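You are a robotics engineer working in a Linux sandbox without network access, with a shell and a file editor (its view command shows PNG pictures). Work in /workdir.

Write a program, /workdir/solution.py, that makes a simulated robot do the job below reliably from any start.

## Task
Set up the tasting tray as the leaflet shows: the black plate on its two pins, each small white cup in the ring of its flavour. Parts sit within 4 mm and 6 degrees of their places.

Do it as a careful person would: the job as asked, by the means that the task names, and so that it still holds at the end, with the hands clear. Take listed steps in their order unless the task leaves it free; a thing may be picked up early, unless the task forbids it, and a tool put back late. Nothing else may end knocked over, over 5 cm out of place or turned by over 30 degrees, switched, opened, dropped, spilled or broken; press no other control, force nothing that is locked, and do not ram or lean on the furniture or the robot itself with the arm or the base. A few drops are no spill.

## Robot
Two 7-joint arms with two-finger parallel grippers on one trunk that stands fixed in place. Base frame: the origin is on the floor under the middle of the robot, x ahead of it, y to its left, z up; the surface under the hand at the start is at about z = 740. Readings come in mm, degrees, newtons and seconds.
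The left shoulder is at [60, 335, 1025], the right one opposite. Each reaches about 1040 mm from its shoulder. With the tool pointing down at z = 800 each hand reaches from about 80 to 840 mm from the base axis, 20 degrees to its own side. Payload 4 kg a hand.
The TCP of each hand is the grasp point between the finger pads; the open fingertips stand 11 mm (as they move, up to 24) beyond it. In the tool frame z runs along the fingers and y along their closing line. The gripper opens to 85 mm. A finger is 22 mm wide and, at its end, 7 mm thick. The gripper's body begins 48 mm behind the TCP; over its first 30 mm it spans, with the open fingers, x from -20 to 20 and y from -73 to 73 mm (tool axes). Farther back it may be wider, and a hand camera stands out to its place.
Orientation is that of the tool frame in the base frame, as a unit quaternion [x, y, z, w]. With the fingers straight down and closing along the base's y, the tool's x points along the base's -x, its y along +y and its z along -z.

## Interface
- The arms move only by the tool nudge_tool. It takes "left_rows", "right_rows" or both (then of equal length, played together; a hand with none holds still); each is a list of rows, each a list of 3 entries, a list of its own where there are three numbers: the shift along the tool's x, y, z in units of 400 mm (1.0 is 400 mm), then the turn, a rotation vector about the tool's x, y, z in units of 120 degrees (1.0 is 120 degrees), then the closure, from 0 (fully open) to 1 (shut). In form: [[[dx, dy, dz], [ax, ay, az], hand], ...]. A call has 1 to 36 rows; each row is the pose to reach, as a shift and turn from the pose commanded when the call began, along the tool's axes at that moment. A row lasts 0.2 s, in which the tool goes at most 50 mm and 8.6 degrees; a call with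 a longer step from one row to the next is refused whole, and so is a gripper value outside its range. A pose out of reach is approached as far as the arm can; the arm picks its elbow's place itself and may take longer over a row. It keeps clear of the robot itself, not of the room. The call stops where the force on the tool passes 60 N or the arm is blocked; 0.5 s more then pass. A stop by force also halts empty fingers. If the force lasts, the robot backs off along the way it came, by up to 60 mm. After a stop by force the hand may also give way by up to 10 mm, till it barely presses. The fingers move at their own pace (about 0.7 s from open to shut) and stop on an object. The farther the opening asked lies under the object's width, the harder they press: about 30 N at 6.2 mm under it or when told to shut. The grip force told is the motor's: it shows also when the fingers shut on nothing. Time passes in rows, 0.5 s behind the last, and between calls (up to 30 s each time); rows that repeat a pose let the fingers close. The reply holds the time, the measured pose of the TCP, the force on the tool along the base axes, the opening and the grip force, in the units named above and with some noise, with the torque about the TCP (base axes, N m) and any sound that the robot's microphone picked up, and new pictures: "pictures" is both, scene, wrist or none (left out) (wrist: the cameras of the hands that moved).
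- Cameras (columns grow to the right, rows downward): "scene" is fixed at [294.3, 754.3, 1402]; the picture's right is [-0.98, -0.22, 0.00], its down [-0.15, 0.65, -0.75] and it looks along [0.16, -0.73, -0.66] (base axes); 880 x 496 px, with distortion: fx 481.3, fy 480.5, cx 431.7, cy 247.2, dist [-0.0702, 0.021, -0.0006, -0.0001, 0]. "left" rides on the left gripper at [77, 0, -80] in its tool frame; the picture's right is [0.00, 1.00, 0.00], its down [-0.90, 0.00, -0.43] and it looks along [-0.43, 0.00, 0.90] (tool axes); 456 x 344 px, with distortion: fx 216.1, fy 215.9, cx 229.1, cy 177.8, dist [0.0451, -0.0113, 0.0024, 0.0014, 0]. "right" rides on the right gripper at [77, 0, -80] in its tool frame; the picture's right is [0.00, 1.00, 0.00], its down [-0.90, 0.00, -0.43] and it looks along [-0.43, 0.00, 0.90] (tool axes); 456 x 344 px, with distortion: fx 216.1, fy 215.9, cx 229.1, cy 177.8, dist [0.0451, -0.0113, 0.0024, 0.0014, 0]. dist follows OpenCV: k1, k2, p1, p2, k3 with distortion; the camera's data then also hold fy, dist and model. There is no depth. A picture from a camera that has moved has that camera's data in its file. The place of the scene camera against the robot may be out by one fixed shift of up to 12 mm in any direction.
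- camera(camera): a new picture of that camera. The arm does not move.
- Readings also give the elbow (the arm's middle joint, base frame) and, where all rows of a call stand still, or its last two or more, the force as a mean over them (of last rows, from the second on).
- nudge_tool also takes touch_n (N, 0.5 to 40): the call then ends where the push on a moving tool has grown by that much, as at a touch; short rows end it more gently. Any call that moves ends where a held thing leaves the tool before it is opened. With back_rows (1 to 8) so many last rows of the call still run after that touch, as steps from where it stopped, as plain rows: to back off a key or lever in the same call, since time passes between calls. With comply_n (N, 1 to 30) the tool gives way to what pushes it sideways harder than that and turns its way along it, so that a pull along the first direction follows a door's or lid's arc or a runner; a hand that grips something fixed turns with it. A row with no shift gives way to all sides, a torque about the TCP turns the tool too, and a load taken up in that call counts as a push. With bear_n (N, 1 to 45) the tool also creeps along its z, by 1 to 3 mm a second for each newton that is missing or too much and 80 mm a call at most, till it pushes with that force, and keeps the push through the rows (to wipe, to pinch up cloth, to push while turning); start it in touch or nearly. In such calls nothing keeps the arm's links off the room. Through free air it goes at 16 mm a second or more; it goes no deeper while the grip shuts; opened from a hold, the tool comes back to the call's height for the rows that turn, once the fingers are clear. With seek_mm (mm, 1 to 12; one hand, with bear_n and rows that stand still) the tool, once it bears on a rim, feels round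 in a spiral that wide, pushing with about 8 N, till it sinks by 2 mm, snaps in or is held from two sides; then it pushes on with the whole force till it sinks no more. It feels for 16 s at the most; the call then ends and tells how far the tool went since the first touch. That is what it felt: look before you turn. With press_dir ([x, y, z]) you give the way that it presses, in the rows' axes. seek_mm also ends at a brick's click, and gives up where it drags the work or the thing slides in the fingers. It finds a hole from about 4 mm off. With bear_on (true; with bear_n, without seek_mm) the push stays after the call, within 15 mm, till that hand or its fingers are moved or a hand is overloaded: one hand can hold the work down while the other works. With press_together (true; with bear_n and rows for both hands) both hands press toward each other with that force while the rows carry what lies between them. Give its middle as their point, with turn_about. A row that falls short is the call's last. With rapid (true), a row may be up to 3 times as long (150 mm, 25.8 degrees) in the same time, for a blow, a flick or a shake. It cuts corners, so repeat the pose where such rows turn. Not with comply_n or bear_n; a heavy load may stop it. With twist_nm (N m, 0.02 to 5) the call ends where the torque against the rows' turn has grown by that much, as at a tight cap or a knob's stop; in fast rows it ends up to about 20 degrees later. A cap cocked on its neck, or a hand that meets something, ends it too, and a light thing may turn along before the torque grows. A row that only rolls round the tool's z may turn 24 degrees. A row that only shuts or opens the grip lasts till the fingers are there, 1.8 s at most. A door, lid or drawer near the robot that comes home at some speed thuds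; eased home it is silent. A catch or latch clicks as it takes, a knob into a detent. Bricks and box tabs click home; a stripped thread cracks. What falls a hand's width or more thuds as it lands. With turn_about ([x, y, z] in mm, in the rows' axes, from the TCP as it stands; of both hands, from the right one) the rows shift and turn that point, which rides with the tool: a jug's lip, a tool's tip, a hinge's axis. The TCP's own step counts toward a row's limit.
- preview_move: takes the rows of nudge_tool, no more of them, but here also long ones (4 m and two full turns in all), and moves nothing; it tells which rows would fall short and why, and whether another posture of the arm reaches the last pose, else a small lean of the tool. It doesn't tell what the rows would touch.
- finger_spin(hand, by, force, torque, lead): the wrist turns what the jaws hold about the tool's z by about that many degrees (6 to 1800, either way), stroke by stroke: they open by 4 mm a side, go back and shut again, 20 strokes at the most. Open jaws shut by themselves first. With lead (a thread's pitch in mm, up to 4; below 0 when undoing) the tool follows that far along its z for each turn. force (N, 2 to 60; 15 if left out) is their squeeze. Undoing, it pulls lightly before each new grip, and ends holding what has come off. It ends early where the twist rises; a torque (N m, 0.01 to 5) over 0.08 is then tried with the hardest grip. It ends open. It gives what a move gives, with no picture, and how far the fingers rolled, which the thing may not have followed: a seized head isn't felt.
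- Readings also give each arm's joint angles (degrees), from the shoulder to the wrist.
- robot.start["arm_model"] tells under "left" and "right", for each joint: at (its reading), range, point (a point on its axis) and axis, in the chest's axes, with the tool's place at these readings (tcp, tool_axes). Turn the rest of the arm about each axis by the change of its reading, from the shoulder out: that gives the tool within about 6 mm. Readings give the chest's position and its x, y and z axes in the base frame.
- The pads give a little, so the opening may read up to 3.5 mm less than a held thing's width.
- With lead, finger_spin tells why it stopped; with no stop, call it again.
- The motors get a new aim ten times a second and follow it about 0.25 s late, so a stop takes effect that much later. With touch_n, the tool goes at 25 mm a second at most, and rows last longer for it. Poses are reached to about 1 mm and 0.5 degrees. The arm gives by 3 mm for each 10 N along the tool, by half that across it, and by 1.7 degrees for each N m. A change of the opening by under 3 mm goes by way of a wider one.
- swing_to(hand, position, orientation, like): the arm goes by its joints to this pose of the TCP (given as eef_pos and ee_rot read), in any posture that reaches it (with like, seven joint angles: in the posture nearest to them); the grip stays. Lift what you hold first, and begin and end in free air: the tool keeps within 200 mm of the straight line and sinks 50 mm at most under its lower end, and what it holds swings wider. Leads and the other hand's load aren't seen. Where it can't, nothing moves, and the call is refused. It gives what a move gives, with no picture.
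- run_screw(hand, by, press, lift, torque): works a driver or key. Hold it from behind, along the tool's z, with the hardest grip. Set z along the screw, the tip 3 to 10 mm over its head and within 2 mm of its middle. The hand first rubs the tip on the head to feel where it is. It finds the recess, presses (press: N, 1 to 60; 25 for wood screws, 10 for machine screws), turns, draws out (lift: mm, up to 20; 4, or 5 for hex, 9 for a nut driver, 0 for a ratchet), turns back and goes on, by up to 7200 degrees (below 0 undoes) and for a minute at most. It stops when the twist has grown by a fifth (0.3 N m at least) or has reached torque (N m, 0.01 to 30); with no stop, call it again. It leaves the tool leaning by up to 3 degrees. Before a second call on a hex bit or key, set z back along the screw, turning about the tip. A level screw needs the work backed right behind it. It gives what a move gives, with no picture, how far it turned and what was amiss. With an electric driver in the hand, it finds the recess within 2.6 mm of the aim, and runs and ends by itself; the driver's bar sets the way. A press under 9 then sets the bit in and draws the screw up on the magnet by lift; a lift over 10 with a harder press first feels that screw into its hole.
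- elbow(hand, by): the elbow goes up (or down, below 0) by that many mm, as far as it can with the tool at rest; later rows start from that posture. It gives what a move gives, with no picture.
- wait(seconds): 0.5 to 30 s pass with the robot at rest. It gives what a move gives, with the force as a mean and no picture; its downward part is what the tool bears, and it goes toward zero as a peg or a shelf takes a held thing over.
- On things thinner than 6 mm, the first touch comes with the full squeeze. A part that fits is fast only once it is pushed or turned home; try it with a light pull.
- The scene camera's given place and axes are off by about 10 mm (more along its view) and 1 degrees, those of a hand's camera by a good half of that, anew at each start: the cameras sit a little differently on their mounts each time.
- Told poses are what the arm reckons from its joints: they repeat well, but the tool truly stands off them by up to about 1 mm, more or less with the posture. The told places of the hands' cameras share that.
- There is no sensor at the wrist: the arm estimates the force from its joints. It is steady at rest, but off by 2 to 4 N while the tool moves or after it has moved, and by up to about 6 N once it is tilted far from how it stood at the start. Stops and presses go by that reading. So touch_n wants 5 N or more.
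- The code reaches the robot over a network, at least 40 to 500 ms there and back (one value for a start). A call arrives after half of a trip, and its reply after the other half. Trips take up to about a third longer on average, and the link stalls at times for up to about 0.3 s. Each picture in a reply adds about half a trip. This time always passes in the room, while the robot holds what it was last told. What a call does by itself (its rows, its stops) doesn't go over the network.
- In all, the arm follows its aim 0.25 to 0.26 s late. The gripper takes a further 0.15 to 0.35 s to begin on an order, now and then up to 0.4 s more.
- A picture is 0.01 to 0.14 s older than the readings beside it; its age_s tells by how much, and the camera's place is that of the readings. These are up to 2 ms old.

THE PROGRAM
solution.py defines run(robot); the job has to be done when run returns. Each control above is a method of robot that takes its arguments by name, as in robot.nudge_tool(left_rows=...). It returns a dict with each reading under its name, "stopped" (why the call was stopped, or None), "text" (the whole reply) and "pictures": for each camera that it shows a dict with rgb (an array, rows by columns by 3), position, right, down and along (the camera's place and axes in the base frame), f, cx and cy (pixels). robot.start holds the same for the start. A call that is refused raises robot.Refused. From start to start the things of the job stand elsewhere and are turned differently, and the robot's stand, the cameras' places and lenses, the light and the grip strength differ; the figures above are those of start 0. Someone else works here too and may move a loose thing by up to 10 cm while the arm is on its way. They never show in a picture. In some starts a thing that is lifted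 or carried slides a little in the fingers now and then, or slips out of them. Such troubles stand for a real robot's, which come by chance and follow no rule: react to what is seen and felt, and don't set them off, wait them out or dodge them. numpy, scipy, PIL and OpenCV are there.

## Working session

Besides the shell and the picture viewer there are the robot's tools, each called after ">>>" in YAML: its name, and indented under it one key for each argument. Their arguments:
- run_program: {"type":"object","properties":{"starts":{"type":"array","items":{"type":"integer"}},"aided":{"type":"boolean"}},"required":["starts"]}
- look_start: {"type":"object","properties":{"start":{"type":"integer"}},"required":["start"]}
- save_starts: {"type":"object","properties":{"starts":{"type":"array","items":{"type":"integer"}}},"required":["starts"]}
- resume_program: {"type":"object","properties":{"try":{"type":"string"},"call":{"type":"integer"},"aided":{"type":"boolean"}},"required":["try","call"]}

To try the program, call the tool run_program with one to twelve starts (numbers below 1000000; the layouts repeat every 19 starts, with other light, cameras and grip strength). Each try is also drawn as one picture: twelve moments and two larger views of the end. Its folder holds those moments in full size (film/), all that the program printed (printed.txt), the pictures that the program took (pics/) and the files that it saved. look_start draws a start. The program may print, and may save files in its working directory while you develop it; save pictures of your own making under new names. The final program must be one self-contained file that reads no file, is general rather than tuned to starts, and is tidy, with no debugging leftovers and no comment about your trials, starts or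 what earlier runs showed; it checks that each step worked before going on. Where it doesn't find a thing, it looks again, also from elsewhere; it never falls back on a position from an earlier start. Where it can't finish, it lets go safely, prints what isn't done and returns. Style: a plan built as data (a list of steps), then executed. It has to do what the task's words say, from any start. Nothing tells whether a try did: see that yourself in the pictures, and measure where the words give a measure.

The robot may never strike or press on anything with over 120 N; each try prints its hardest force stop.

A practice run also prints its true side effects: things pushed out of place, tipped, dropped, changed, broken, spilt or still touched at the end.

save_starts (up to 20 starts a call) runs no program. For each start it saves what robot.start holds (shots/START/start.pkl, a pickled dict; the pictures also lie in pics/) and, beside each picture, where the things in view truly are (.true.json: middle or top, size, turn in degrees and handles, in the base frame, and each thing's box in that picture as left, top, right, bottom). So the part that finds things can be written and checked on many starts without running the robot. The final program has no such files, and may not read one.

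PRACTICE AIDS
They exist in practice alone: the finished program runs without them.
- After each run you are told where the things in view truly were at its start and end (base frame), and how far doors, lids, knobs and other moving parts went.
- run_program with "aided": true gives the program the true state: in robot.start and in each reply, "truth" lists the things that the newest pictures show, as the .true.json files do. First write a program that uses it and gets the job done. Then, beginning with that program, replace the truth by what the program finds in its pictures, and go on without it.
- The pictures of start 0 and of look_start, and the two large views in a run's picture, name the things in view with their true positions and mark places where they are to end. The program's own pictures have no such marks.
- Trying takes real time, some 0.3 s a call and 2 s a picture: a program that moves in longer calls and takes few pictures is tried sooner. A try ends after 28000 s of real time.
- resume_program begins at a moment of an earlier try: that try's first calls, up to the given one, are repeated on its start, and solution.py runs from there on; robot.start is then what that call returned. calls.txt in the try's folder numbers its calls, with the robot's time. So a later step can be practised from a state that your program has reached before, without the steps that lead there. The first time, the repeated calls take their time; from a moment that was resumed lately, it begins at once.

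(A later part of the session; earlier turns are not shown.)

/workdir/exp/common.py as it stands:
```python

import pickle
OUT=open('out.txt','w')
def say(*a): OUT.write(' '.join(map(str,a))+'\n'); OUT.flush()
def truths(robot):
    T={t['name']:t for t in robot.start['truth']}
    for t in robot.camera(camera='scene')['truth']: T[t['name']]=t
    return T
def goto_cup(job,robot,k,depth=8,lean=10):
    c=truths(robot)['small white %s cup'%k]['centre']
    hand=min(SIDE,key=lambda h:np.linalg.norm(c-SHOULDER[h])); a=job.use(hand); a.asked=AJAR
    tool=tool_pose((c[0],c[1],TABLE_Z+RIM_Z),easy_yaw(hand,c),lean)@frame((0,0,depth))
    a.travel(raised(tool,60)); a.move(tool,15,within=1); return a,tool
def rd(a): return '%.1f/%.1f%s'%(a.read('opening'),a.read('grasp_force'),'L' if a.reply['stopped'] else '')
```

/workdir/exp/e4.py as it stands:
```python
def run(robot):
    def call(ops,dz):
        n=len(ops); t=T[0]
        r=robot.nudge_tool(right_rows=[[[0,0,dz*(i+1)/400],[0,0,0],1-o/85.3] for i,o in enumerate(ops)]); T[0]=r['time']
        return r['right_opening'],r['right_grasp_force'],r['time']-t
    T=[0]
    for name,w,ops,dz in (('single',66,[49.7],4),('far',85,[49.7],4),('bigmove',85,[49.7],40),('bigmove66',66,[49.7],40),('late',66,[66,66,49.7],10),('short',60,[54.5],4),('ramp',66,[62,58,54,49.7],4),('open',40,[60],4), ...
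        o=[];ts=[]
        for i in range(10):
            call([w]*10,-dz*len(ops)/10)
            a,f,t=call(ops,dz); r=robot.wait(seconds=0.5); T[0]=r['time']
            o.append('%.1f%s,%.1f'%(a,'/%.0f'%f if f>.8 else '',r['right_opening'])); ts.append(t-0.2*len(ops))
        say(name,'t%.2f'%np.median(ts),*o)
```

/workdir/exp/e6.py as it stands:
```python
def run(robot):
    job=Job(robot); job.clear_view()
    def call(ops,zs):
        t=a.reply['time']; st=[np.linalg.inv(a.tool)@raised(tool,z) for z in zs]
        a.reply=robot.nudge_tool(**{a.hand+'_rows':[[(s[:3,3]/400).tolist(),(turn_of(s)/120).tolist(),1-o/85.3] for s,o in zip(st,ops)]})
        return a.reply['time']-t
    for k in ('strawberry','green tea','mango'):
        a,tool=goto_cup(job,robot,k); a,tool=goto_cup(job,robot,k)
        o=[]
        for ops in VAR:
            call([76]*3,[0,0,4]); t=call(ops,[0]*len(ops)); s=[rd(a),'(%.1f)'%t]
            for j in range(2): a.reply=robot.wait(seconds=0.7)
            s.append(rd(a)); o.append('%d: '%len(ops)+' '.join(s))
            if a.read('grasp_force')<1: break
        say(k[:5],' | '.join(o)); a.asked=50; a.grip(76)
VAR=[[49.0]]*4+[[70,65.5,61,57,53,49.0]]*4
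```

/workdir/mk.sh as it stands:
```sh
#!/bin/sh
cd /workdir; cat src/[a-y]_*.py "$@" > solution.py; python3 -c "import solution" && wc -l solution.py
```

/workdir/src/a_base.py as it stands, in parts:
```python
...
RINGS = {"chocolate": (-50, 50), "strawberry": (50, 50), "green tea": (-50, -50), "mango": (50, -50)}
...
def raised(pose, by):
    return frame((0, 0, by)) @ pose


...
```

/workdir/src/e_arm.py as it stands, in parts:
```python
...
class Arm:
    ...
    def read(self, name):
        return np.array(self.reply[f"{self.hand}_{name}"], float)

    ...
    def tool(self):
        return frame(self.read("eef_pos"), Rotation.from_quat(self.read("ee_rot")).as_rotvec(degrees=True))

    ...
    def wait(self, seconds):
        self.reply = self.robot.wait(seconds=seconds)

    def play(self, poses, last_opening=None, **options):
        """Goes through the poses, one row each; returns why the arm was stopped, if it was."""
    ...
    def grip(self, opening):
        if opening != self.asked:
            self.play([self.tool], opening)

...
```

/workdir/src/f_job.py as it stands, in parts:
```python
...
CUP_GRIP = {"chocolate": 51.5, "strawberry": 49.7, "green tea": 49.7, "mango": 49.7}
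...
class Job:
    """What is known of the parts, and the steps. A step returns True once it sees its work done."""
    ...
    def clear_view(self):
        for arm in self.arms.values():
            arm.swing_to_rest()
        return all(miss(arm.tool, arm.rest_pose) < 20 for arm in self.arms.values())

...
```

```bash
cd /workdir && for f in exp/e5.py exp/e6.py exp/e7.py exp/e8.py; do echo "# $f"; grep -v "def call\|t=a.reply\['time'\]; st\|a.reply=robot.nudge_tool(\*\*{a.hand+'_rows':\[\[(s\|return a.reply" $f; done; for d in runs/0[23]*; do if [ -f $d/out.txt ] && ! grep -q " pic " $d/out.txt; then echo "$d $(wc -c <$d/out.txt) $(for e in exp/e*.py; do if tail -n 3 $d/solution.py | diff -q - <(tail -n 3 $e) >/dev/null; then echo -n "$e "; fi; done)"; fi; done
```

```text
# exp/e5.py
def run(robot):
    job=Job(robot); job.clear_view()
    for i in range(2):
        c=np.array(truths(robot)['black ring plate']['centre']); a=job.use('left'); a.asked=AJAR
        tool=tool_pose((c[0],c[1],TABLE_Z+KNOB_TOP),easy_yaw('left',c),10)@frame((0,0,8))
        a.travel(raised(tool,60)); a.move(tool,15,within=1)
        a.reply=robot.nudge_tool(left_rows=[[(s[:3,3]/400).tolist(),(turn_of(s)/120).tolist(),1-o/85.3] for s,o in zip(st,ops)])
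    for ask in (22.4,19.5):
        for extra in (0,1,2,3,4):
            o=[];ts=[]
            for i in range(7):
                call([ask+20]*3,[0,0,4])
                ops=[ask+16,ask+12,ask+8,ask+4,ask]+[ask]*extra
                ts.append(call(ops,[3,2,1,0,0]+[0]*extra)); f=a.read('grasp_force'); op=a.read('opening')
                a.reply=robot.wait(seconds=0.5); o.append('%s%.1f,%.1f'%('(%.1f)'%op if abs(op-23.7)>0.5 else '',f,a.read('grasp_force')))
            say(ask,extra,'t%.2f'%np.median(ts),*o)
    a.asked=20; a.grip(76); a.move(raised(tool,60))
# exp/e6.py
def run(robot):
    job=Job(robot); job.clear_view()
    for k in ('strawberry','green tea','mango'):
        a,tool=goto_cup(job,robot,k); a,tool=goto_cup(job,robot,k)
        o=[]
        for ops in VAR:
            call([76]*3,[0,0,4]); t=call(ops,[0]*len(ops)); s=[rd(a),'(%.1f)'%t]
            for j in range(2): a.reply=robot.wait(seconds=0.7)
            s.append(rd(a)); o.append('%d: '%len(ops)+' '.join(s))
            if a.read('grasp_force')<1: break
        say(k[:5],' | '.join(o)); a.asked=50; a.grip(76)
VAR=[[49.0]]*4+[[70,65.5,61,57,53,49.0]]*4
# exp/e7.py
def run(robot):
    job=Job(robot); job.clear_view(); a=job.use('left'); a.travel(tool_pose((460,200,1080),180,12)); a.picture()
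    for i in range(2):
        t=truths(robot)['black ring plate']; c=np.array(t['centre']); a.asked=AJAR
        tool=tool_pose((c[0],c[1],TABLE_Z+KNOB_TOP),easy_yaw('left',c),10)@frame((0,0,8))
        a.travel(raised(tool,60)); a.move(tool,15,within=1)
    a.grip(15); a.grip(50); tool=a.tool
    P=fit([a.picture()],PLATE,flat(c,t['yaw']),ANY_WAY,(18,14,10,7,4,2.5,2)).pose; rel=np.linalg.inv(P)@tool
    for ch in (5.5,11.3,16.3,26.3,35.3):
        o=[]
        for i in range(9):
            a.asked=36+ch; goal=P@rel@frame((0,5.0,0)); a.play([a.tool]*3+[goal]*3); a.move(goal,within=0.5)
            P=fit([a.picture()],PLATE,P,ON_LEVEL).pose
            clear=6-carry(np.linalg.inv(P@rel),a.tool[:3,3])[1]
            t0=a.reply['time']; a.grip(36); dt=a.reply['time']-t0
            Q=fit([a.picture()],PLATE,P,ON_LEVEL).pose
            o.append('%.1f+%.1f%s'%(clear,(Q[:3,3]-P[:3,3])@a.tool[:3,1],'L' if a.reply['stopped'] else '')); P=Q
        say(ch,*o)
    a.grip(76); a.move(raised(a.tool,60))
# exp/e8.py
def run(robot):
    job=Job(robot); job.clear_view()
    for k in ('strawberry','green tea','mango'):
        a,tool=goto_cup(job,robot,k); a,tool=goto_cup(job,robot,k)
        o=[]
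        for ask in [55.0]*5+[53.7]*5:
            a.grip(76); t=a.reply['time']; a.grip(ask); s=rd(a)+('!' if a.reply['time']-t>2.35 else '')
            z=truths(robot)['small white %s cup'%k]['centre'][2]
            a.play([raised(tool,h) for h in (5,15,15)]); up=truths(robot)['small white %s cup'%k]['centre'][2]-z
            a.play([raised(tool,h) for h in (10,5,0,0)])
            o.append(s+('' if up>12 else 'u%d'%up)+('' if a.read('grasp_force')>0.4 else 'z'))
            if ask<54 and a.read('grasp_force')<0.5: break
        say(k[:5],*o); a.grip(76)
runs/021_start1 193 exp/e1.py 
runs/023_start1 551 exp/e2.py 
runs/023_start107 876 exp/e2.py 
runs/023_start3 918 exp/e2.py 
runs/023_start9 887 exp/e2.py 
runs/024_start1 1227 exp/e3.py 
runs/024_start3 1234 exp/e3.py 
runs/025_start1 1105 exp/e4.py 
runs/026_start1 761 exp/e5.py 
runs/027_start1 430 exp/e6.py 
runs/027_start9 486 exp/e6.py 
runs/028_start1 0 exp/e7.py 
runs/029_start1 404 exp/e7.py 
runs/030_start1 273 exp/e8.py 
runs/030_start14 248 exp/e8.py 
runs/030_start3 222 exp/e8.py 
runs/031_start1 166 exp/e9.py 
runs/031_start9 386 exp/e9.py 
runs/032_start1 172 
runs/033_start1 447 
runs/034_start1 397 
runs/034_start9 552 
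runs/035_start1 288 exp/e10.py 
runs/035_start14 375 exp/e10.py 
runs/035_start8 90 exp/e10.py 
runs/035_start9 369 exp/e10.py 
runs/039_start1 1098 exp/e11.py 
```

```bash
cd /workdir && for d in 024_start1 025_start1 026_start1 027_start1 029_start1 031_start1 031_start9 032_start1 033_start1 034_start1 034_start9 035_start1 035_start9; do echo "## $d"; cat runs/$d/out.txt; done; for d in 032_start1 033_start1 034_start1; do echo "# $d"; tail -n 11 runs/$d/solution.py | head -8; done; cat exp/e3.py exp/e4.py | grep -v "def call\|t=a.reply\['time'\]; st\|a.reply=robot.nudge_tool(\*\*{a.hand+'_rows':\[\[(s\|return a.reply"
```

```text
## 024_start1
knob 22.6 6.4,6.2 4.1,3.6 3.1,3.7 4.7,4.5 3.0,3.2 3.3,3.1 3.3,3.5 3.4,3.3 3.7,3.2 2.9,3.6 13.2,4.0 3.4,3.5
knob 21.8 9.1,9.9 7.1,6.9 5.8,6.1 6.5,6.5 10.1,10.1 7.2,7.4 6.5,7.4 6.6,6.8 6.1,6.5 10.7,9.2 6.2,7.3 6.5,6.0
knob 20.5 16.3,15.7 16.2,16.3 16.5,17.1 17.1,17.1 16.6,16.2 16.9,16.3 16.0,16.3 16.7,16.8 16.5,16.4 16.6,16.4 17.2,15.8 16.8,16.8
choc 54.5 55.1/3.2,55.1/2.5 55.1/2.9,55.1/2.1 55.1/0.8,55.1/1.2 69.9/0.1,55.1/1.4 55.1/2.9,55.1/2.9 55.1/0.2,55.1/0.9
choc 53.5 54.9/4.6,54.9/4.7 54.3/7.3,54.1/24.9 53.6/1.2,53.6/1.0 64.7/2.3,54.1/0.1 54.1/0.5,54.1/0.0 53.6/1.3,53.6/1.4
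choc 52 53.3/7.2,53.3/7.3 53.3/4.4,53.3/4.4 52.8/12.2,52.0/0.1 52.0/0.0,52.0/0.1 52.0/0.0,52.0/0.1 52.0/0.0,52.0/0.0
strawberry 54.5 54.1/0.0L,54.1/0.0,54.1/0.0 54.1/0.0,54.1/0.0,54.1/0.0 54.1/0.1,54.1/0.0,54.1/0.1 54.1/0.1,54.1/0.3,54.1/0.2 54.3/0.1,54.3/0.1,54.3/0.0 54.3/0.0,54.3/0.1,54.3/0.1
green tea 53 53.6/4.7,53.6/5.0,53.6/5.0 53.3/4.6,53.6/3.5,53.6/4.2 53.3/3.5,53.3/4.1,53.3/3.9 49.9/21.0,53.3/0.1,53.3/0.0 53.3/0.4,53.3/0.1,53.3/0.2 53.3/0.0,53.3/0.1,53.3/0.0
mango 51 48.1/21.8,52.5/0.1,51.5/0.1 51.5/0.0,51.5/0.0,51.5/0.1 51.5/0.0,51.5/0.0,51.5/0.0 51.5/0.0,51.5/0.0,51.5/0.0 51.5/0.1,51.5/0.1,51.5/0.1 50.4/0.1,50.4/0.0,50.4/0.2
## 025_start1
single t1.20 49.1,49.1 49.1,49.1 49.1,49.1 49.1,49.1 49.7,49.1 49.7,49.7 49.7,49.7 49.7,49.7 49.7,49.7 49.7,49.7
far t1.30 49.1,49.1 49.1,49.1 49.1,49.1 49.1,49.1 49.1,49.1 49.1,49.1 49.1,49.1 49.1,49.1 49.1,49.1 49.1,49.1
bigmove t1.20 49.1,49.1 49.1,49.1 49.1,49.1 49.1,49.1 49.1,49.1 49.1,49.1 49.1,49.1 49.1,49.1 49.1,49.1 49.1,49.1
bigmove66 t1.25 49.1,49.1 49.1,49.1 49.1,49.1 49.1,49.1 49.7,49.7 49.7,49.7 49.7,49.7 49.7,49.7 49.7,49.7 49.7,49.7
late t1.20 49.7,49.7 49.7,49.7 49.7,49.7 49.7,49.7 49.7,49.7 49.7,49.7 49.7,49.7 49.7,49.7 49.7,49.7 49.7,49.7
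short t1.30 54.9,54.9 54.9,54.9 54.9,54.9 54.9,54.9 54.9,54.9 54.9,54.9 54.9,54.9 54.9,54.9 54.9,54.9 54.9,54.9
ramp t0.70 49.7,49.7 49.7,49.7 49.7,49.7 49.1,49.1 49.9,49.9 49.7,49.7 49.1,49.1 49.9,49.9 49.7,49.7 49.1,49.1
open t1.25 60.3,60.3 60.3,60.3 60.3,60.3 60.3,60.3 60.3,60.3 60.3,60.3 60.3,60.3 60.3,60.3 60.3,60.3 60.3,60.3
shut t1.30 10.4,10.4 9.9,9.9 9.9,9.9 9.9,9.9 10.4,10.4 9.6,9.6 9.6,9.6 9.9,9.9 9.6,9.6 9.6,9.6
small t1.35 49.9,49.9 49.9,49.9 49.7,49.7 49.7,49.7 49.7,49.7 49.9,49.9 49.9,49.9 50.4,50.4 49.9,49.9 49.9,49.9
## 026_start1
22.4 0 t1.90 13.5,7.3 3.8,4.3 5.3,5.6 4.5,4.7 6.4,7.0 5.0,4.8 5.0,4.7
22.4 1 t2.00 3.9,4.7 5.4,5.2 4.3,4.6 5.4,5.1 6.8,7.0 7.3,6.7 5.3,5.2
22.4 2 t2.30 3.9,4.1 7.0,7.6 3.8,4.5 6.9,7.5 6.6,6.5 4.2,4.7 4.6,4.5
22.4 3 t2.50 4.8,4.2 5.3,5.2 5.0,5.3 4.1,4.0 4.7,4.3 4.7,4.7 7.1,7.4
22.4 4 t2.70 7.2,7.1 4.0,4.9 6.9,6.6 4.3,5.0 7.3,7.0 7.1,7.1 5.0,5.7
19.5 0 t2.10 22.0,21.7 22.4,22.4 21.5,21.6 22.3,21.8 22.0,22.6 22.1,22.6 22.5,22.8
19.5 1 t2.40 22.7,22.8 22.4,22.1 22.5,22.2 21.4,21.9 22.8,22.0 22.9,22.9 22.0,22.6
19.5 2 t2.50 22.4,21.6 22.3,22.2 22.5,22.1 22.1,22.3 22.2,22.8 22.3,22.3 22.5,22.3
19.5 3 t2.60 22.8,22.4 22.0,21.4 21.7,21.1 22.5,22.7 22.2,22.4 22.9,22.1 21.4,21.7
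19.5 4 t2.90 22.0,22.3 21.7,21.4 22.0,22.5 21.4,21.2 21.6,22.0 21.5,22.0 22.1,22.9
## 027_start1
straw 1: 49.9/12.8 (1.6) 47.6/27.2 | 1: 49.1/0.1 (1.4) 49.1/0.0
green 1: 51.2/13.7 (1.4) 51.2/11.1 | 1: 51.2/11.9 (1.5) 51.2/12.0 | 1: 51.5/8.2 (1.4) 51.2/9.4 | 1: 50.7/13.8 (1.6) 51.2/10.7 | 6: 49.7/2.2L (3.3) 49.1/1.4 | 6: 49.1/1.4 (2.2) 49.7/1.9 | 6: 49.7/1.7 (2.1) 49.7/1.4 | 6: 48.4/0.0L (4.6) 48.9/0.1
mango 1: 52.0/9.2 (1.6) 51.2/10.9 | 1: 51.5/8.3 (1.4) 51.2/9.3 | 1: 51.5/1.7L (2.8) 49.1/1.0 | 1: 49.7/0.3 (2.2) 49.7/0.9
## 029_start1
5.5 0.7+0.0 0.7+-0.0 0.6+-0.3 1.3+0.0 1.2+-0.0 1.3+-0.0 1.2+0.0 1.3+-0.0 1.2+-0.0
11.3 0.8+0.0 0.6+0.0 0.3+0.3 0.7+0.0 0.8+-0.0 0.9+-0.0 0.6+0.1 2.0+-0.1 1.1+-0.0
16.3 1.9+0.1 1.5+-0.1 0.8+0.0 1.3+-0.0 0.9+-0.0 0.7+0.1 1.2+0.0 0.6+-0.0 0.7+-0.0
26.3 0.9+0.0 1.1+-0.0 1.3+-0.0 1.0+0.0 1.0+0.1 1.3+-0.0 1.4+-0.2 0.9+0.0 1.5+0.0
35.3 1.2+0.1 0.3+0.0 0.4+0.1 0.8+0.1 0.4+0.1 0.8+0.0 1.0+0.0 0.8+0.0 0.7+-0.2
## 031_start1
straw a 51.5/10.8(3.1)10.6 50.4/2.4L(3.0)2.3 49.9/3.7(3.2)3.9 50.4/1.7(3.1)2.1 49.9/0.1L(2.4)0.0
green b 53.3/1.7L(2.6)0.1
mango c 52.0/8.1(3.2)8.2 52.0/0.0L(3.4)0.8
## 031_start9
straw a 52.0/8.4(3.3)8.5 52.0/8.9(3.3)8.8 52.0/7.7(3.2)8.6 51.5/10.2(3.3)10.2 49.1/1.1L(3.0)0.0
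green b 52.0/7.8(3.2)7.9 51.5/8.3(3.2)8.7 52.0/7.8(3.3)8.0 51.5/7.9(3.4)8.6 51.5/8.3(3.3)8.1 51.5/8.5(3.4)8.3 51.5/7.7(3.3)7.4 51.5/8.2(3.3)8.0
mango c 52.0/10.2(3.3)10.2 52.0/9.1(3.3)8.0 52.0/8.0(3.3)9.2 52.0/8.4(3.3)8.7 51.5/8.6(3.3)8.4 51.5/8.4(3.2)8.4 51.5/8.5(3.4)8.3 51.5/8.8(3.3)9.1
## 032_start1
[] 49.1/0.0(1.60) [] 49.1/0.1(1.40) ['rapid'] 49.1/0.1(1.40) ['twist_nm'] 49.1/0.0(1.40) ['touch_n'] 49.1/0.1L(1.10) ['touch_n'] 49.1/0.1(1.40) ['comply_n'] 49.1/0.0(1.40)
## 033_start1
straw d 1.2>51.5/7.4(1.4)51.5/7.2,51.5/7.6, 0.0>51.2/8.9(1.7)51.5/6.7,51.5/7.4, 0.1>49.1/30.2(1.4)50.7/0.0,49.9/0.0,
green e 54.1/12.6L(1.0)52.0/10.8,52.0/10.3, 54.3/16.7L(1.0)52.0/9.7,52.0/9.3, 53.6/11.7L(1.1)51.5/10.0,51.5/10.1, 52.5/7.4L(1.0)51.5/10.9,51.5/10.3, 52.0/7.7L(1.3)51.5/9.3,51.5/9.5, 52.0/9.6L(1.0)52.0/9.9,52.0/9.2, 53.6/13.0L(1.0)52.0/8.7,52.0/8.9,
mango d 0.9>51.2/7.4(1.4)51.2/8.0,51.2/8.1, 0.2>45.2/17.4(1.5)49.9/0.0,49.9/0.0,
## 034_start1
straw s 52.8/12.2L(1.0,z6)52.0/10.5 52.8/8.0L(1.1,z-1)51.5/9.5 53.3/9.7L(1.0,z4)51.5/10.0 56.7/2.2L(0.9,z1)49.9/0.0
green w 53.3/8.2L(1.0,z5)52.0/11.1 54.3/15.3L(1.0,z0)51.5/9.6 52.5/11.0L(1.1,z5)52.0/9.5 52.0/7.8L(1.2,z1)51.5/8.8 52.5/9.5L(0.9,z5)51.5/11.7 52.8/11.7L(1.0,z2)52.0/8.9 52.0/8.6L(1.0,z4)52.0/9.1
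mango s 52.8/9.9L(0.9,z5)52.0/7.9 52.8/9.9L(1.0,z1)51.5/8.1 60.8/2.4L(0.9,z4)49.9/0.1
## 034_start9
straw s 52.5/9.3L(1.4,z4)52.0/9.3 52.0/7.2L(1.5,z0)52.0/8.5 52.0/8.0L(1.5,z2)51.5/8.5 55.6/12.8L(1.3,z4)52.0/9.0 50.4/11.6L(1.5,z1)49.9/1.8 50.4/0.6L(1.6,z0)50.4/0.7
green w 52.8/6.6L(1.4,z3)52.0/10.5 52.8/9.9L(1.3,z5)52.0/11.0 52.5/8.0L(1.4,z1)52.0/8.8 52.5/8.0L(1.3,z2)52.0/9.0 52.5/7.3L(1.3,z1)52.0/9.1 52.0/7.5L(1.3,z3)51.5/9.9 52.5/7.5L(1.3,z4)52.0/10.0
mango s 52.8/10.0L(1.2,z5)52.0/11.5 52.5/7.4L(1.4,z1)52.0/8.8 52.5/8.1L(1.3,z4)52.5/8.7 52.5/7.7L(1.3,z2)52.0/10.4 52.0/8.2L(1.3,z2)52.0/8.5 52.5/9.0L(1.2,z4)52.0/8.7 52.5/7.0L(1.5,z1)52.0/8.4
## 035_start1
straw 2:56.7 1:59.5 2:61.1 1:53.6>51.5/11.1 2:75.9 1:54.9>50.4/2.2 2:75.9 1:58.5
green 2:75.9 1:54.3>52.0/11.8 2:76.4 1:52.0>52.0/9.8 2:76.4 1:52.0>51.5/12.1 2:54.9>52.0/9.2 1:54.9>51.5/8.1
mango 2:76.4 1:53.3>52.0/9.9 2:76.4 1:53.3>52.0/9.3 2:76.4 1:54.3>52.0/9.4 2:76.4 1:52.8>52.0/9.2
## 035_start9
straw 2:54.1>52.0/8.4 1:52.0>52.0/8.2 2:52.5>52.0/8.2 1:55.6 2:53.3>52.0/9.9 1:52.0>51.5/8.1 2:56.7 1:52.0>51.5/7.8
green 2:52.8>52.0/10.8 1:52.5>52.0/9.2 2:53.3>52.0/11.0 1:52.5>52.0/8.7 2:52.5>52.0/10.5 1:52.0>52.0/8.9 2:52.0>52.0/8.3 1:52.0>51.5/9.9
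mango 2:52.5>52.0/9.1 1:52.5>52.0/8.3 2:59.5 1:52.5>51.5/9.7 2:53.3>52.0/9.0 1:52.0>52.0/9.1 2:52.0>52.0/9.3 1:55.1
# 032_start1
        for i in range(7):
            for j in range(5):
                call([76]*3,[tool]*3); call([54.95],[tool]); s='%.1f>'%a.read('grasp_force')
                if a.read('grasp_force')>0.7: break
            t=call([49.7],[tool])
            s+=rd(a)+'(%.1f)'%t
            for j in range(2): a.reply=robot.wait(seconds=0.7)
            o.append(s+'%.1f'%a.read('grasp_force'))
# 033_start1
                    call([76]*3,[tool]*3); call([54.95],[tool]); s='%.1f>'%a.read('grasp_force')
                    if a.read('grasp_force')>0.7: break
                t=call([49.7],[tool])
            else:
                call([76]*2,[raised(tool,4)]*2); t=call([49.7],[tool],touch_n=0.5); time.sleep(2)
            s+=rd(a)+'(%.1f)'%t
            for j in range(2): a.reply=robot.wait(seconds=0.5); s+=rd(a)+','
            o.append(s)
# 034_start1
        o=[]
        for i in range(7):
            call([76]*5,[tool]*3+[raised(tool,4)]*2); t=call([49.7],[tool],touch_n=0.5)
            s=rd(a)+'(%.1f,z%.0f)'%(t,a.tool[2,3]-tool[2,3])
            if v=='s': time.sleep(2)
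            else: robot.wait(seconds=2)
            call([49.7]*8,[raised(tool,z) for z in (3,6,9,12,9,6,3,2)]); s+=rd(a)
            o.append(s)
def trial(robot,a,tool,w,ask,n=2):
    a.asked=w; a.play([tool]*3+[raised(tool,4)]*2)
    a.asked=ask; a.play([tool]); s=[rd(a)]
    for j in range(n):
        a.reply=robot.wait(seconds=0.5); s.append(rd(a))
    return s
def run(robot):
    job=Job(robot); job.clear_view()
    for i in range(2):
        c=np.array(truths(robot)['black ring plate']['centre']); a=job.use('left'); a.asked=AJAR
        tool=tool_pose((c[0],c[1],TABLE_Z+KNOB_TOP),easy_yaw('left',c),10)@frame((0,0,8))
        a.travel(raised(tool,60)); a.move(tool,15,within=1)
    for ask in (22.6,21.8,20.5):
        say('knob',ask,*['%s,%s'%tuple(x.split('/')[1] for x in trial(robot,a,tool,w,ask,1)) for w in (28,34,44)*4])
    k='chocolate'
    a,tool=goto_cup(job,robot,k); a,tool=goto_cup(job,robot,k)
    for ask in (54.5,53.5,52):
        say('choc',ask,*[','.join(trial(robot,a,tool,w,ask,1)) for w in (60,66,76)*2])
    for k,ask in (('strawberry',54.5),('green tea',53),('mango',51)):
        a,tool=goto_cup(job,robot,k); a,tool=goto_cup(job,robot,k)
        say(k,ask,*[','.join(trial(robot,a,tool,w,ask,2)) for w in (60,66,76)*2])
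        a.grip(76)
def run(robot):
        n=len(ops); t=T[0]
        r=robot.nudge_tool(right_rows=[[[0,0,dz*(i+1)/400],[0,0,0],1-o/85.3] for i,o in enumerate(ops)]); T[0]=r['time']
        return r['right_opening'],r['right_grasp_force'],r['time']-t
    T=[0]
    for name,w,ops,dz in (('single',66,[49.7],4),('far',85,[49.7],4),('bigmove',85,[49.7],40),('bigmove66',66,[49.7],40),('late',66,[66,66,49.7],10),('short',60,[54.5],4),('ramp',66,[62,58,54,49.7],4),('open',40,[60],4),('shut',85,[10],4),('small',52,[50],4)):
        o=[];ts=[]
        for i in range(10):
            call([w]*10,-dz*len(ops)/10)
            a,f,t=call(ops,dz); r=robot.wait(seconds=0.5); T[0]=r['time']
            o.append('%.1f%s,%.1f'%(a,'/%.0f'%f if f>.8 else '',r['right_opening'])); ts.append(t-0.2*len(ops))
        say(name,'t%.2f'%np.median(ts),*o)
```

```bash
cd /workdir && cat > exp/e13.py <<'E'
def run(robot):
    job=Job(robot); job.clear_view(); texts={}
    import re
    for k in RINGS:
        for i in range(3):
            try: a,tool=goto_cup(job,robot,k)
            except Trouble as e: say(e,rd(job.arm))
        o=[]
        for n in range(14):
            a.grip(76); a.play([tool,raised(tool,4),raised(tool,4)]); t=a.reply['time']
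            a.play([raised(tool,1),raised(tool,-2)],CUP_GRIP[k],touch_n=0.5)
            tx=str(a.reply['stopped'])+'|'+';'.join(l for l in a.reply['text'].split('\n') if not l.startswith(('left_','right_','chest','time','stopped')))
            s='%s(%.1f,z%.0f,%d)'%(rd(a).rstrip('L'),a.reply['time']-t,a.tool[2,3]-tool[2,3],texts.setdefault(tx,len(texts)))
            if a.read('opening')<CUP_GRIP[k]+4.1:
                for j in range(2): a.wait(0.5); s+='>'+rd(a)
            o.append(s)
            if a.read('grasp_force')<1 and a.read('opening')<CUP_GRIP[k]+1: break
        say(k[:5],*o); a.grip(76)
    for t,i in texts.items(): say(i,t[:400])
E
./mk.sh exp/common.py exp/e13.py
```

```text
1182 solution.py
```

>>> run_program:
  starts: [198,4,107]
  aided: true

```text
start 198: the program ran to its end; ended at 302 s after 246 calls; force stops 0; side effects: taste chocolate broken; taste strawberry broken; picture: runs/050_start198/film.png
truly, at the start (base frame, mm): wooden tasting board middle [581.0, 225.0, 767.0], turned 108.0 degrees; black ring plate middle [569.0, 506.0, 761.0], turned 129.0 degrees; small white chocolate cup middle [448.0, 40.0, 779.0], turned 135.0 degrees; small white strawberry cup middle [395.0, 261.0, 780.0], turned -124.0 degrees; small white green tea cup middle [595.0, -16.0, 781.0], turned 107.0 degrees; small white mango cup middle [425.0, -80.0, 782.0], turned 69.0 degrees; leaflet middle [855.0, 235.0, 873.0], turned -93.0 degrees
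truly, at the end (base frame, mm): wooden tasting board middle [581.0, 225.0, 767.0], turned 108.0 degrees; black ring plate middle [569.0, 506.0, 761.0], turned 129.0 degrees; small white chocolate cup middle [449.0, 39.0, 779.0], turned 135.0 degrees; small white strawberry cup middle [399.0, 260.0, 780.0], turned -127.0 degrees; small white green tea cup middle [594.0, -16.0, 781.0], turned 109.0 degrees; small white mango cup middle [427.0, -79.0, 782.0], turned 68.0 degrees

start 4: the program ran to its end; ended at 346 s after 295 calls; force stops 0; side effects: none; picture: runs/050_start4/film.png
truly, at the start (base frame, mm): wooden tasting board middle [680.0, 81.0, 767.0], turned -128.0 degrees; black ring plate middle [818.0, 386.0, 761.0], turned 57.0 degrees; small white chocolate cup middle [604.0, -379.0, 779.0], turned -134.0 degrees; small white strawberry cup middle [781.0, -363.0, 780.0], turned -161.0 degrees; small white green tea cup middle [754.0, -217.0, 781.0], turned 40.0 degrees; small white mango cup middle [536.0, -170.0, 782.0], turned -154.0 degrees
truly, at the end (base frame, mm): wooden tasting board middle [680.0, 81.0, 767.0], turned -128.0 degrees; black ring plate middle [818.0, 386.0, 761.0], turned 57.0 degrees; small white chocolate cup middle [605.0, -379.0, 779.0], turned -135.0 degrees; small white strawberry cup middle [784.0, -363.0, 780.0], turned -159.0 degrees; small white green tea cup middle [754.0, -218.0, 781.0], turned 37.0 degrees; small white mango cup middle [537.0, -170.0, 782.0], turned -152.0 degrees

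start 107: the program ran to its end; ended at 409 s after 293 calls; force stops 0; side effects: none; picture: runs/050_start107/film.png
truly, at the start (base frame, mm): wooden tasting board middle [570.0, 222.0, 767.0], turned 85.0 degrees; black ring plate middle [594.0, 614.0, 761.0], turned 3.0 degrees; small white chocolate cup middle [525.0, -22.0, 779.0], turned 86.0 degrees; small white strawberry cup middle [376.0, 64.0, 780.0], turned -1.0 degrees; small white green tea cup middle [552.0, 61.0, 781.0], turned 159.0 degrees; small white mango cup middle [365.0, 318.0, 782.0], turned -50.0 degrees
truly, at the end (base frame, mm): wooden tasting board middle [570.0, 222.0, 767.0], turned 85.0 degrees; black ring plate middle [594.0, 614.0, 761.0], turned 3.0 degrees; small white chocolate cup middle [528.0, -21.0, 779.0], turned 84.0 degrees; small white strawberry cup middle [377.0, 63.0, 780.0], turned 0.0 degrees; small white green tea cup middle [551.0, 61.0, 781.0], turned 160.0 degrees; small white mango cup middle [366.0, 317.0, 782.0], turned -49.0 degrees; black draw lever middle [554.0, -660.0, 812.0], turned -90.0 degrees; steel draw valve middle [490.0, -660.0, 770.0], turned -90.0 degrees; cream draw lever middle [554.0, -720.0, 812.0], turned -90.0 degrees; steel draw valve middle [490.0, -720.0, 770.0], turned -90.0 degrees; brown draw lever middle [554.0, -780.0, 812.0], turned -90.0 degrees; green drying board middle [490.0, -720.0, 750.0], turned -90.0 degrees; steel draw valve middle [490.0, -780.0, 770.0], turned -90.0 degrees
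```

```bash
cd /workdir && for d in runs/050_*; do echo $d; cat $d/out.txt; done
```

```text
runs/050_start107
choco 54.4/11.0(1.6,z-2,0)>54.4/10.7>54.4/11.2 54.4/9.6(1.6,z-2,0)>54.4/9.1>54.4/9.3 54.4/9.0(1.7,z-2,0)>54.4/8.9>54.4/9.2 54.4/9.3(1.5,z-2,0)>54.4/8.8>54.4/8.7 54.4/9.1(1.3,z0,0)>54.4/8.9>54.4/9.0 54.4/8.7(1.7,z-3,1)>54.4/8.9>54.4/8.5 54.4/9.1(1.5,z-2,2)>54.4/8.7>54.4/8.3 54.4/8.8(1.4,z-1,0)>54.4/9.3>54.4/9.0 54.4/8.7(1.5,z-2,0)>54.4/9.0>54.4/8.7 54.4/8.9(1.6,z-2,0)>54.4/8.4>54.4/8.9 54.4/8.3(1.6,z-0,0)>54.4/9.6>54.4/9.2 54.4/8.9(1.3,z1,0)>54.4/9.0>54.4/9.0 54.4/9.8(1.2,z5,0)>54.8/9.6>54.8/9.6 54.4/8.5(1.4,z-1,0)>54.4/8.7>54.4/8.2
straw 76.4/0.1(1.0,z5,3) 52.1/9.9(1.3,z4,4)>52.5/10.0>52.5/10.7 52.7/12.8(1.2,z4,4)>52.5/9.5>52.5/9.7 52.5/10.5(1.2,z4,4)>52.5/9.6>52.5/8.8 55.2/18.6(1.1,z4,4) 53.1/13.6(1.3,z4,4)>52.5/8.6>52.5/8.6 75.6/0.0(1.0,z3,3) 55.6/16.0(1.2,z4,4) 76.0/0.1(1.0,z4,3) 75.6/0.1(1.0,z4,3) 52.7/12.6(1.2,z4,4)>52.5/9.0>52.5/9.3 76.0/0.0(1.0,z4,3) 54.0/15.4(1.2,z4,4) 75.6/0.0(1.0,z3,3)
green 53.1/13.9(1.1,z4,5)>52.5/9.3>52.5/9.1 52.5/10.8(1.2,z4,5)>52.5/8.6>52.5/8.8 52.7/12.7(1.1,z5,5)>52.5/8.8>52.5/9.4 53.1/12.9(1.2,z4,5)>52.5/8.8>52.5/8.7 60.9/2.1(1.1,z4,5) 53.1/13.0(1.2,z5,5)>52.5/8.9>52.5/8.7 53.5/14.7(1.1,z5,5)>52.5/9.4>52.5/8.6 54.8/15.4(1.2,z4,5) 59.2/2.7(1.1,z4,5) 54.0/15.7(1.3,z3,5) 52.1/8.5(1.2,z4,5)>52.5/8.9>52.5/8.3 52.7/11.9(1.2,z4,5)>52.5/8.6>52.5/8.7 53.5/14.5(1.3,z4,5)>52.5/8.4>52.5/8.7 53.5/15.9(1.3,z4,5)>52.5/9.0>52.5/9.0
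mango 52.5/10.2(1.3,z3,6)>52.5/8.0>52.5/7.8 55.6/15.1(1.2,z4,6) 52.5/10.3(1.2,z3,6)>52.1/8.7>52.1/8.7 75.6/0.1(1.0,z4,7) 54.0/18.5(1.2,z4,6) 52.1/9.9(1.3,z3,6)>52.1/8.9>52.1/8.2 75.6/0.0(1.0,z4,7) 75.6/0.1(1.1,z5,7) 53.1/14.7(1.3,z3,6)>52.1/8.6>52.1/9.6 75.6/0.0(1.1,z4,7) 75.6/0.1(1.0,z4,7) 75.6/0.2(1.0,z4,7) 52.1/9.7(1.4,z2,6)>52.1/8.5>52.1/9.1 76.4/0.1(1.1,z4,7)
0 stopped in row 2 (right hand): the force on the tool changed by as much as was asked; the commanded pose now lies on the row's line, as far along as the tool got|right joints allow a turn about the tool's z of: [220.0, -220.0]
1 None|right joints allow a turn about the tool's z of: [220.0, -220.0]
2 stopped in row 2 (right hand): the force on the tool changed by as much as was asked; the commanded pose now lies on the row's line, as far along as the tool got|right joints allow a turn about the tool's z of: [220.0, -230.0]
3 stopped in row 1 (left hand): the force on the tool changed by as much as was asked; the commanded pose now lies on the row's line, as far along as the tool got|left joints allow a turn about the tool's z of: [240.0, -240.0]
4 stopped in row 2 (left hand): the force on the tool changed by as much as was asked; the commanded pose now lies on the row's line, as far along as the tool got|left joints allow a turn about the tool's z of: [240.0, -240.0]
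5 stopped in row 2 (left hand): the force on the tool changed by as much as was asked; the commanded pose now lies on the row's line, as far along as the tool got|left joints allow a turn about the tool's z of: [220.0, -220.0]
6 stopped in row 2 (left hand): the force on the tool changed by as much as was asked; the commanded pose now lies on the row's line, as far along as the tool got|left joints allow a turn about the tool's z of: [260.0, -260.0]
7 stopped in row 1 (left hand): the force on the tool changed by as much as was asked; the commanded pose now lies on the row's line, as far along as the tool got|left joints allow a turn about the tool's z of: [260.0, -260.0]
runs/050_start198
choco 54.4/10.9(1.3,z-2,0)>52.4/13.5>54.0/2.3 51.6/0.1(1.3,z-1,1)>51.6/0.1>51.6/0.1
straw 52.4/11.2(1.2,z3,2)>52.0/13.0>52.0/13.2 52.4/10.2(1.3,z-1,2)>51.6/12.3>51.6/11.6 52.4/9.2(1.2,z1,2)>52.0/8.4>52.0/10.2 52.0/9.3(1.4,z-1,2)>52.0/9.3>52.0/9.6 52.0/8.4(1.3,z1,2)>52.0/9.3>52.0/8.3 52.0/9.6(1.2,z1,2)>51.6/11.4>51.6/11.0 52.4/9.5(1.3,z-0,2)>50.8/7.1>51.6/7.8 54.4/17.1(1.0,z5,2) 52.8/11.8(1.1,z2,2)>51.2/9.1>51.2/9.4 52.4/10.6(1.1,z2,2)>51.6/7.3>51.6/7.1 51.6/8.0(1.3,z0,2)>51.6/8.2>51.6/7.7 52.0/7.6(1.1,z3,2)>51.2/9.4>51.2/9.4 52.0/9.5(1.1,z2,2)>51.2/8.1>50.8/2.2 49.6/2.3(1.2,z1,2)>49.6/1.4>49.6/1.5
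green 52.4/12.3(1.1,z4,3)>52.4/12.1>52.4/12.8 54.4/19.9(1.1,z3,3) 63.6/2.4(0.9,z4,3) 52.0/9.1(1.2,z4,4)>51.6/10.3>51.6/10.8 76.0/0.0(0.9,z5,5) 76.0/0.2(0.9,z4,5) 76.0/0.1(0.8,z4,5) 52.4/10.3(1.1,z4,3)>50.8/6.1>58.4/2.0 51.2/8.1(1.1,z4,3)>50.8/4.1>50.8/4.3 50.8/7.0(1.1,z3,3)>50.8/4.0>50.8/4.3 76.4/0.1(0.9,z4,5) 52.4/11.7(1.0,z4,3)>50.4/4.3>50.4/3.9 50.8/6.0(1.1,z3,3)>50.4/4.7>50.4/4.5 66.4/1.8(0.9,z4,3)
mango 55.2/17.2(1.0,z4,6) 52.4/12.8(1.1,z3,6)>50.8/5.9>50.8/5.7 52.8/13.1(1.0,z4,6)>51.2/4.7>51.2/5.1 51.6/7.9(1.0,z4,6)>51.2/4.8>51.2/5.4 75.6/0.1(0.8,z4,7) 75.6/0.1(0.9,z4,7) 75.6/0.0(0.9,z4,7) 75.6/0.0(0.9,z4,7) 51.6/7.5(1.1,z3,6)>51.2/5.0>51.2/4.6 51.2/5.6(1.2,z1,6)>51.2/4.7>51.2/4.7 75.6/0.0(0.8,z4,7) 52.0/8.1(1.0,z4,6)>50.4/6.5>50.4/5.9 66.4/2.2(1.2,z1,6) 52.0/9.7(1.0,z4,6)>51.2/4.7>51.2/4.7
0 stopped in row 2 (left hand): the force on the tool changed by as much as was asked; the commanded pose now lies on the row's line, as far along as the tool got|left joints allow a turn about the tool's z of: [230.0, -230.0]
1 stopped in row 2 (left hand): the force on the tool changed by as much as was asked; the commanded pose now lies on the row's line, as far along as the tool got|left joints allow a turn about the tool's z of: [240.0, -230.0]
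2 stopped in row 2 (left hand): the force on the tool changed by as much as was asked; the commanded pose now lies on the row's line, as far along as the tool got|left joints allow a turn about the tool's z of: [250.0, -250.0]
3 stopped in row 2 (right hand): the force on the tool changed by as much as was asked; the commanded pose now lies on the row's line, as far along as the tool got|right joints allow a turn about the tool's z of: [210.0, -210.0]
4 stopped in row 2 (right hand): the force on the tool changed by as much as was asked; the commanded pose now lies on the row's line, as far along as the tool got|right joints allow a turn about the tool's z of: [210.0, -220.0]
5 stopped in row 1 (right hand): the force on the tool changed by as much as was asked; the commanded pose now lies on the row's line, as far along as the tool got|right joints allow a turn about the tool's z of: [210.0, -210.0]
6 stopped in row 2 (right hand): the force on the tool changed by as much as was asked; the commanded pose now lies on the row's line, as far along as the tool got|right joints allow a turn about the tool's z of: [240.0, -240.0]
7 stopped in row 1 (right hand): the force on the tool changed by as much as was asked; the commanded pose now lies on the row's line, as far along as the tool got|right joints allow a turn about the tool's z of: [240.0, -240.0]
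runs/050_start4
choco 54.8/13.2(1.1,z4,0)>54.8/11.2>54.8/12.3 76.0/0.1(0.8,z4,1) 55.5/11.1(1.0,z4,0)>54.5/11.7>54.5/11.7 54.8/11.9(1.0,z5,0)>54.5/11.6>54.5/12.1 54.5/12.0(1.0,z5,0)>54.5/11.6>54.5/11.3 75.5/0.0(0.9,z3,1) 55.2/13.7(1.0,z4,0)>54.5/11.7>54.5/12.0 54.5/10.0(1.1,z4,0)>54.8/9.3>54.8/8.7 76.0/0.1(0.9,z5,1) 54.5/9.8(1.1,z4,0)>54.5/11.6>54.5/11.5 75.5/0.1(0.9,z4,1) 54.5/10.1(1.0,z4,0)>54.5/12.0>54.5/11.7 54.8/13.3(1.1,z3,0)>54.5/11.3>54.5/12.3 54.5/10.6(1.1,z4,0)>54.5/11.6>54.5/11.9
straw 53.2/13.5(1.1,z4,2)>52.5/9.1>52.5/8.5 52.0/8.0(1.2,z0,2)>52.5/7.7>52.5/8.5 52.8/12.0(1.0,z6,2)>52.5/8.8>52.5/9.9 52.5/10.9(1.0,z5,2)>52.5/8.7>52.5/8.6 52.5/8.5(1.1,z2,2)>52.5/7.7>52.5/7.7 52.5/11.8(1.0,z3,2)>52.5/8.6>52.5/8.3 60.5/2.0(1.0,z4,2) 52.8/12.1(1.1,z6,2)>52.5/8.7>52.5/9.4 52.5/10.3(1.0,z5,2)>52.5/8.8>52.5/8.3 76.0/0.2(0.9,z5,3) 52.5/9.5(1.2,z2,4)>52.5/7.9>52.5/8.2 54.8/20.2(1.0,z4,4) 52.8/11.0(1.1,z5,2)>52.5/8.3>52.5/8.3 52.8/12.0(1.0,z4,2)>52.5/8.7>52.5/7.8
green 52.8/11.3(1.0,z5,5)>52.8/8.5>52.8/9.1 54.5/16.4(1.1,z3,5) 54.5/17.5(1.1,z4,5) 75.5/0.0(0.9,z5,6) 55.2/16.5(0.9,z4,5) 54.5/17.2(1.1,z4,5) 52.5/12.2(1.1,z5,5)>52.5/10.0>52.5/10.1 55.2/16.2(0.9,z4,5) 53.5/14.2(1.0,z5,5)>52.0/10.9>52.0/11.1 75.5/0.1(0.9,z4,6) 52.0/9.3(1.0,z4,5)>52.5/8.8>52.5/10.0 54.8/17.7(1.2,z3,5) 52.5/9.8(1.0,z5,5)>52.5/8.4>52.5/8.5 76.0/0.1(0.9,z4,6)
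mango 52.5/9.4(1.0,z6,7)>52.5/7.5>52.5/8.2 52.5/9.8(1.2,z3,7)>52.5/8.0>52.5/7.7 52.5/9.7(1.0,z5,7)>52.0/8.6>52.0/8.5 63.2/2.0(1.0,z4,7) 52.0/11.5(1.0,z5,7)>52.0/9.3>52.0/8.7 54.0/18.1(1.0,z4,7) 52.0/9.0(1.0,z4,7)>52.0/8.0>52.0/7.6 52.0/8.7(1.0,z5,7)>52.0/8.3>52.0/8.0 75.5/0.1(0.9,z4,8) 54.8/20.3(1.0,z4,7) 52.0/9.8(1.0,z6,7)>52.0/9.3>52.0/8.4 52.0/8.5(1.0,z4,7)>52.0/8.0>52.0/8.3 52.8/11.1(1.0,z4,7)>52.0/8.4>52.0/7.9 53.2/14.9(0.9,z4,7)>52.0/8.3>52.0/8.5
0 stopped in row 2 (right hand): the force on the tool changed by as much as was asked; the commanded pose now lies on the row's line, as far along as the tool got|right joints allow a turn about the tool's z of: [230.0, -220.0]
1 stopped in row 1 (right hand): the force on the tool changed by as much as was asked; the commanded pose now lies on the row's line, as far along as the tool got|right joints allow a turn about the tool's z of: [230.0, -220.0]
2 stopped in row 2 (right hand): the force on the tool changed by as much as was asked; the commanded pose now lies on the row's line, as far along as the tool got|right joints allow a turn about the tool's z of: [200.0, -190.0]
3 stopped in row 1 (right hand): the force on the tool changed by as much as was asked; the commanded pose now lies on the row's line, as far along as the tool got|right joints allow a turn about the tool's z of: [200.0, -190.0]
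4 stopped in row 2 (right hand): the force on the tool changed by as much as was asked; the commanded pose now lies on the row's line, as far along as the tool got|right joints allow a turn about the tool's z of: [190.0, -190.0]
5 stopped in row 2 (right hand): the force on the tool changed by as much as was asked; the commanded pose now lies on the row's line, as far along as the tool got|right joints allow a turn about the tool's z of: [200.0, -200.0]
6 stopped in row 1 (right hand): the force on the tool changed by as much as was asked; the commanded pose now lies on the row's line, as far along as the tool got|right joints allow a turn about the tool's z of: [200.0, -200.0]
7 stopped in row 2 (right hand): the force on the tool changed by as much as was asked; the commanded pose now lies on the row's line, as far along as the tool got|right joints allow a turn about the tool's z of: [230.0, -230.0]
8 stopped in row 1 (right hand): the force on the tool changed by as much as was asked; the commanded pose now lies on the row's line, as far along as the tool got|right joints allow a turn about the tool's z of: [230.0, -230.0]
```

```bash
cd /workdir && cat > exp/e14.py <<'E'
import time
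def run(robot):
    job=Job(robot); job.clear_view()
    for k in RINGS:
        for i in range(3):
            try: a,tool=goto_cup(job,robot,k)
            except Trouble as e: say(e,rd(job.arm))
        o=[]; good=0
        for n in range(20):
            a.grip(76); a.play([tool,raised(tool,4),raised(tool,4)]); t=a.reply['time']
            a.play([raised(tool,1),raised(tool,-2)][:2-n%2],CUP_GRIP[k],touch_n=0.5)
            s='%s(%.1f)'%(rd(a).rstrip('L'),a.reply['time']-t)
            if a.read('opening')<CUP_GRIP[k]+4.1:
                time.sleep(2); good+=1
                for j in range(2): a.wait(0.5); s+='>'+rd(a)
                o.append(s)
            else: o.append('%.0f'%a.read('opening'))
            if good==7 or a.read('grasp_force')<1 and a.read('opening')<CUP_GRIP[k]+1: break
        say(k[:5],*o); a.grip(76)
E
./mk.sh exp/common.py exp/e14.py
```

```text
1182 solution.py
```

>>> run_program:
  starts: [198,1]
  aided: true

```text
start 198: the program ran to its end; ended at 211 s after 142 calls; force stops 0; side effects: taste strawberry broken; taste green tea broken; taste mango broken; picture: runs/051_start198/film.png
truly, at the start (base frame, mm): wooden tasting board middle [581.0, 225.0, 767.0], turned 108.0 degrees; black ring plate middle [569.0, 506.0, 761.0], turned 129.0 degrees; small white chocolate cup middle [448.0, 40.0, 779.0], turned 135.0 degrees; small white strawberry cup middle [395.0, 261.0, 780.0], turned -124.0 degrees; small white green tea cup middle [595.0, -16.0, 781.0], turned 107.0 degrees; small white mango cup middle [425.0, -80.0, 782.0], turned 69.0 degrees; leaflet middle [855.0, 235.0, 873.0], turned -93.0 degrees
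truly, at the end (base frame, mm): wooden tasting board middle [581.0, 225.0, 767.0], turned 108.0 degrees; black ring plate middle [569.0, 506.0, 761.0], turned 129.0 degrees; small white chocolate cup middle [449.0, 40.0, 779.0], turned 134.0 degrees; small white strawberry cup middle [395.0, 261.0, 780.0], turned -124.0 degrees; small white green tea cup middle [595.0, -16.0, 781.0], turned 107.0 degrees; small white mango cup middle [426.0, -80.0, 782.0], turned 69.0 degrees

start 1: the program ran to its end; ended at 305 s after 201 calls; force stops 0; side effects: taste strawberry broken; taste green tea broken; taste mango broken; picture: runs/051_start1/film.png
truly, at the start (base frame, mm): wooden tasting board middle [684.0, 129.0, 767.0], turned -115.0 degrees; black ring plate middle [610.0, 473.0, 761.0], turned -8.0 degrees; small white chocolate cup middle [481.0, 116.0, 779.0], turned -93.0 degrees; small white strawberry cup middle [724.0, -246.0, 780.0], turned -29.0 degrees; small white green tea cup middle [623.0, -296.0, 781.0], turned -169.0 degrees; small white mango cup middle [788.0, -119.0, 782.0], turned -151.0 degrees
truly, at the end (base frame, mm): wooden tasting board middle [684.0, 129.0, 767.0], turned -115.0 degrees; black ring plate middle [610.0, 473.0, 761.0], turned -8.0 degrees; small white chocolate cup middle [515.0, 185.0, 776.0], turned -99.0 degrees; small white strawberry cup middle [725.0, -246.0, 780.0], turned -29.0 degrees; small white green tea cup middle [623.0, -296.0, 781.0], turned -167.0 degrees; small white mango cup middle [788.0, -119.0, 782.0], turned -154.0 degrees; spoon carton middle [970.0, -310.0, 770.0], turned -96.0 degrees; leaflet middle [965.0, 134.0, 873.0], turned -89.0 degrees
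```

```bash
cd /workdir && for d in runs/051_*; do echo $d; cat $d/out.txt; done
```

```text
runs/051_start1
choco 64 53.6/7.6(1.1)>53.6/9.6>53.6/10.1 76 53.6/8.0(1.0)>53.6/9.7>53.6/9.8 53.6/7.3(1.1)>53.6/9.4>53.6/9.6 53.6/6.9(1.1)>53.6/9.6>53.6/9.4 53.6/8.7(1.2)>53.6/9.7>53.6/9.9 53.6/7.6(1.0)>53.6/9.6>53.6/9.4 54.1/8.4(1.2)>53.6/10.1>53.6/9.7
straw 58 76 76 52.5/9.4(1.2)>52.0/10.9>52.0/10.4 76 61 55 49.7/0.4(1.1)>49.7/0.6>49.7/0.1
green 76 54 76 53.3/10.8(1.0)>52.0/10.2>52.0/10.6 76 52.8/10.7(0.9)>52.0/8.9>52.0/9.9 54 52.8/10.0(1.0)>49.9/0.1>49.9/0.0
mango 60 52.8/10.8(0.9)>51.5/6.1>51.5/6.7 76 51.5/7.4(1.0)>51.5/7.0>51.5/6.2 76 52.0/4.3(1.1)>51.2/7.9>51.2/6.6 53.6/11.4(1.1)>51.2/5.7>51.2/5.9 51.5/5.2(0.9)>50.7/7.0>50.7/7.3 53.6/12.0(1.1)>49.9/0.1>49.9/0.0
runs/051_start198
choco 54.4/10.6(1.1)>54.0/11.6>54.0/11.7 54.0/10.0(1.2)>53.6/11.2>53.6/11.2 53.6/9.5(1.2)>53.6/11.7>53.6/12.1 53.6/6.9(1.2)>53.6/11.5>53.6/10.8 53.6/8.8(1.5)>53.6/9.4>53.6/8.9 53.6/9.4(1.1)>53.6/9.6>53.6/9.1 53.6/9.4(1.2)>53.6/8.6>53.6/8.6
straw 52.4/8.0(1.2)>52.0/0.1>55.2/0.1 50.0/1.0(1.1)>50.0/1.5>50.0/0.9
green 52.4/11.8(1.0)>52.4/12.2>52.4/12.6 52.4/12.1(0.9)>52.4/12.2>52.4/11.9 55 52.0/11.4(0.9)>51.2/6.2>51.2/6.2 76 51.6/6.1(1.0)>50.0/0.0>50.0/0.2
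mango 56 51.6/9.8(0.9)>51.2/5.5>51.2/5.5 76 51.2/6.4(1.0)>50.0/0.0>50.0/0.1
```

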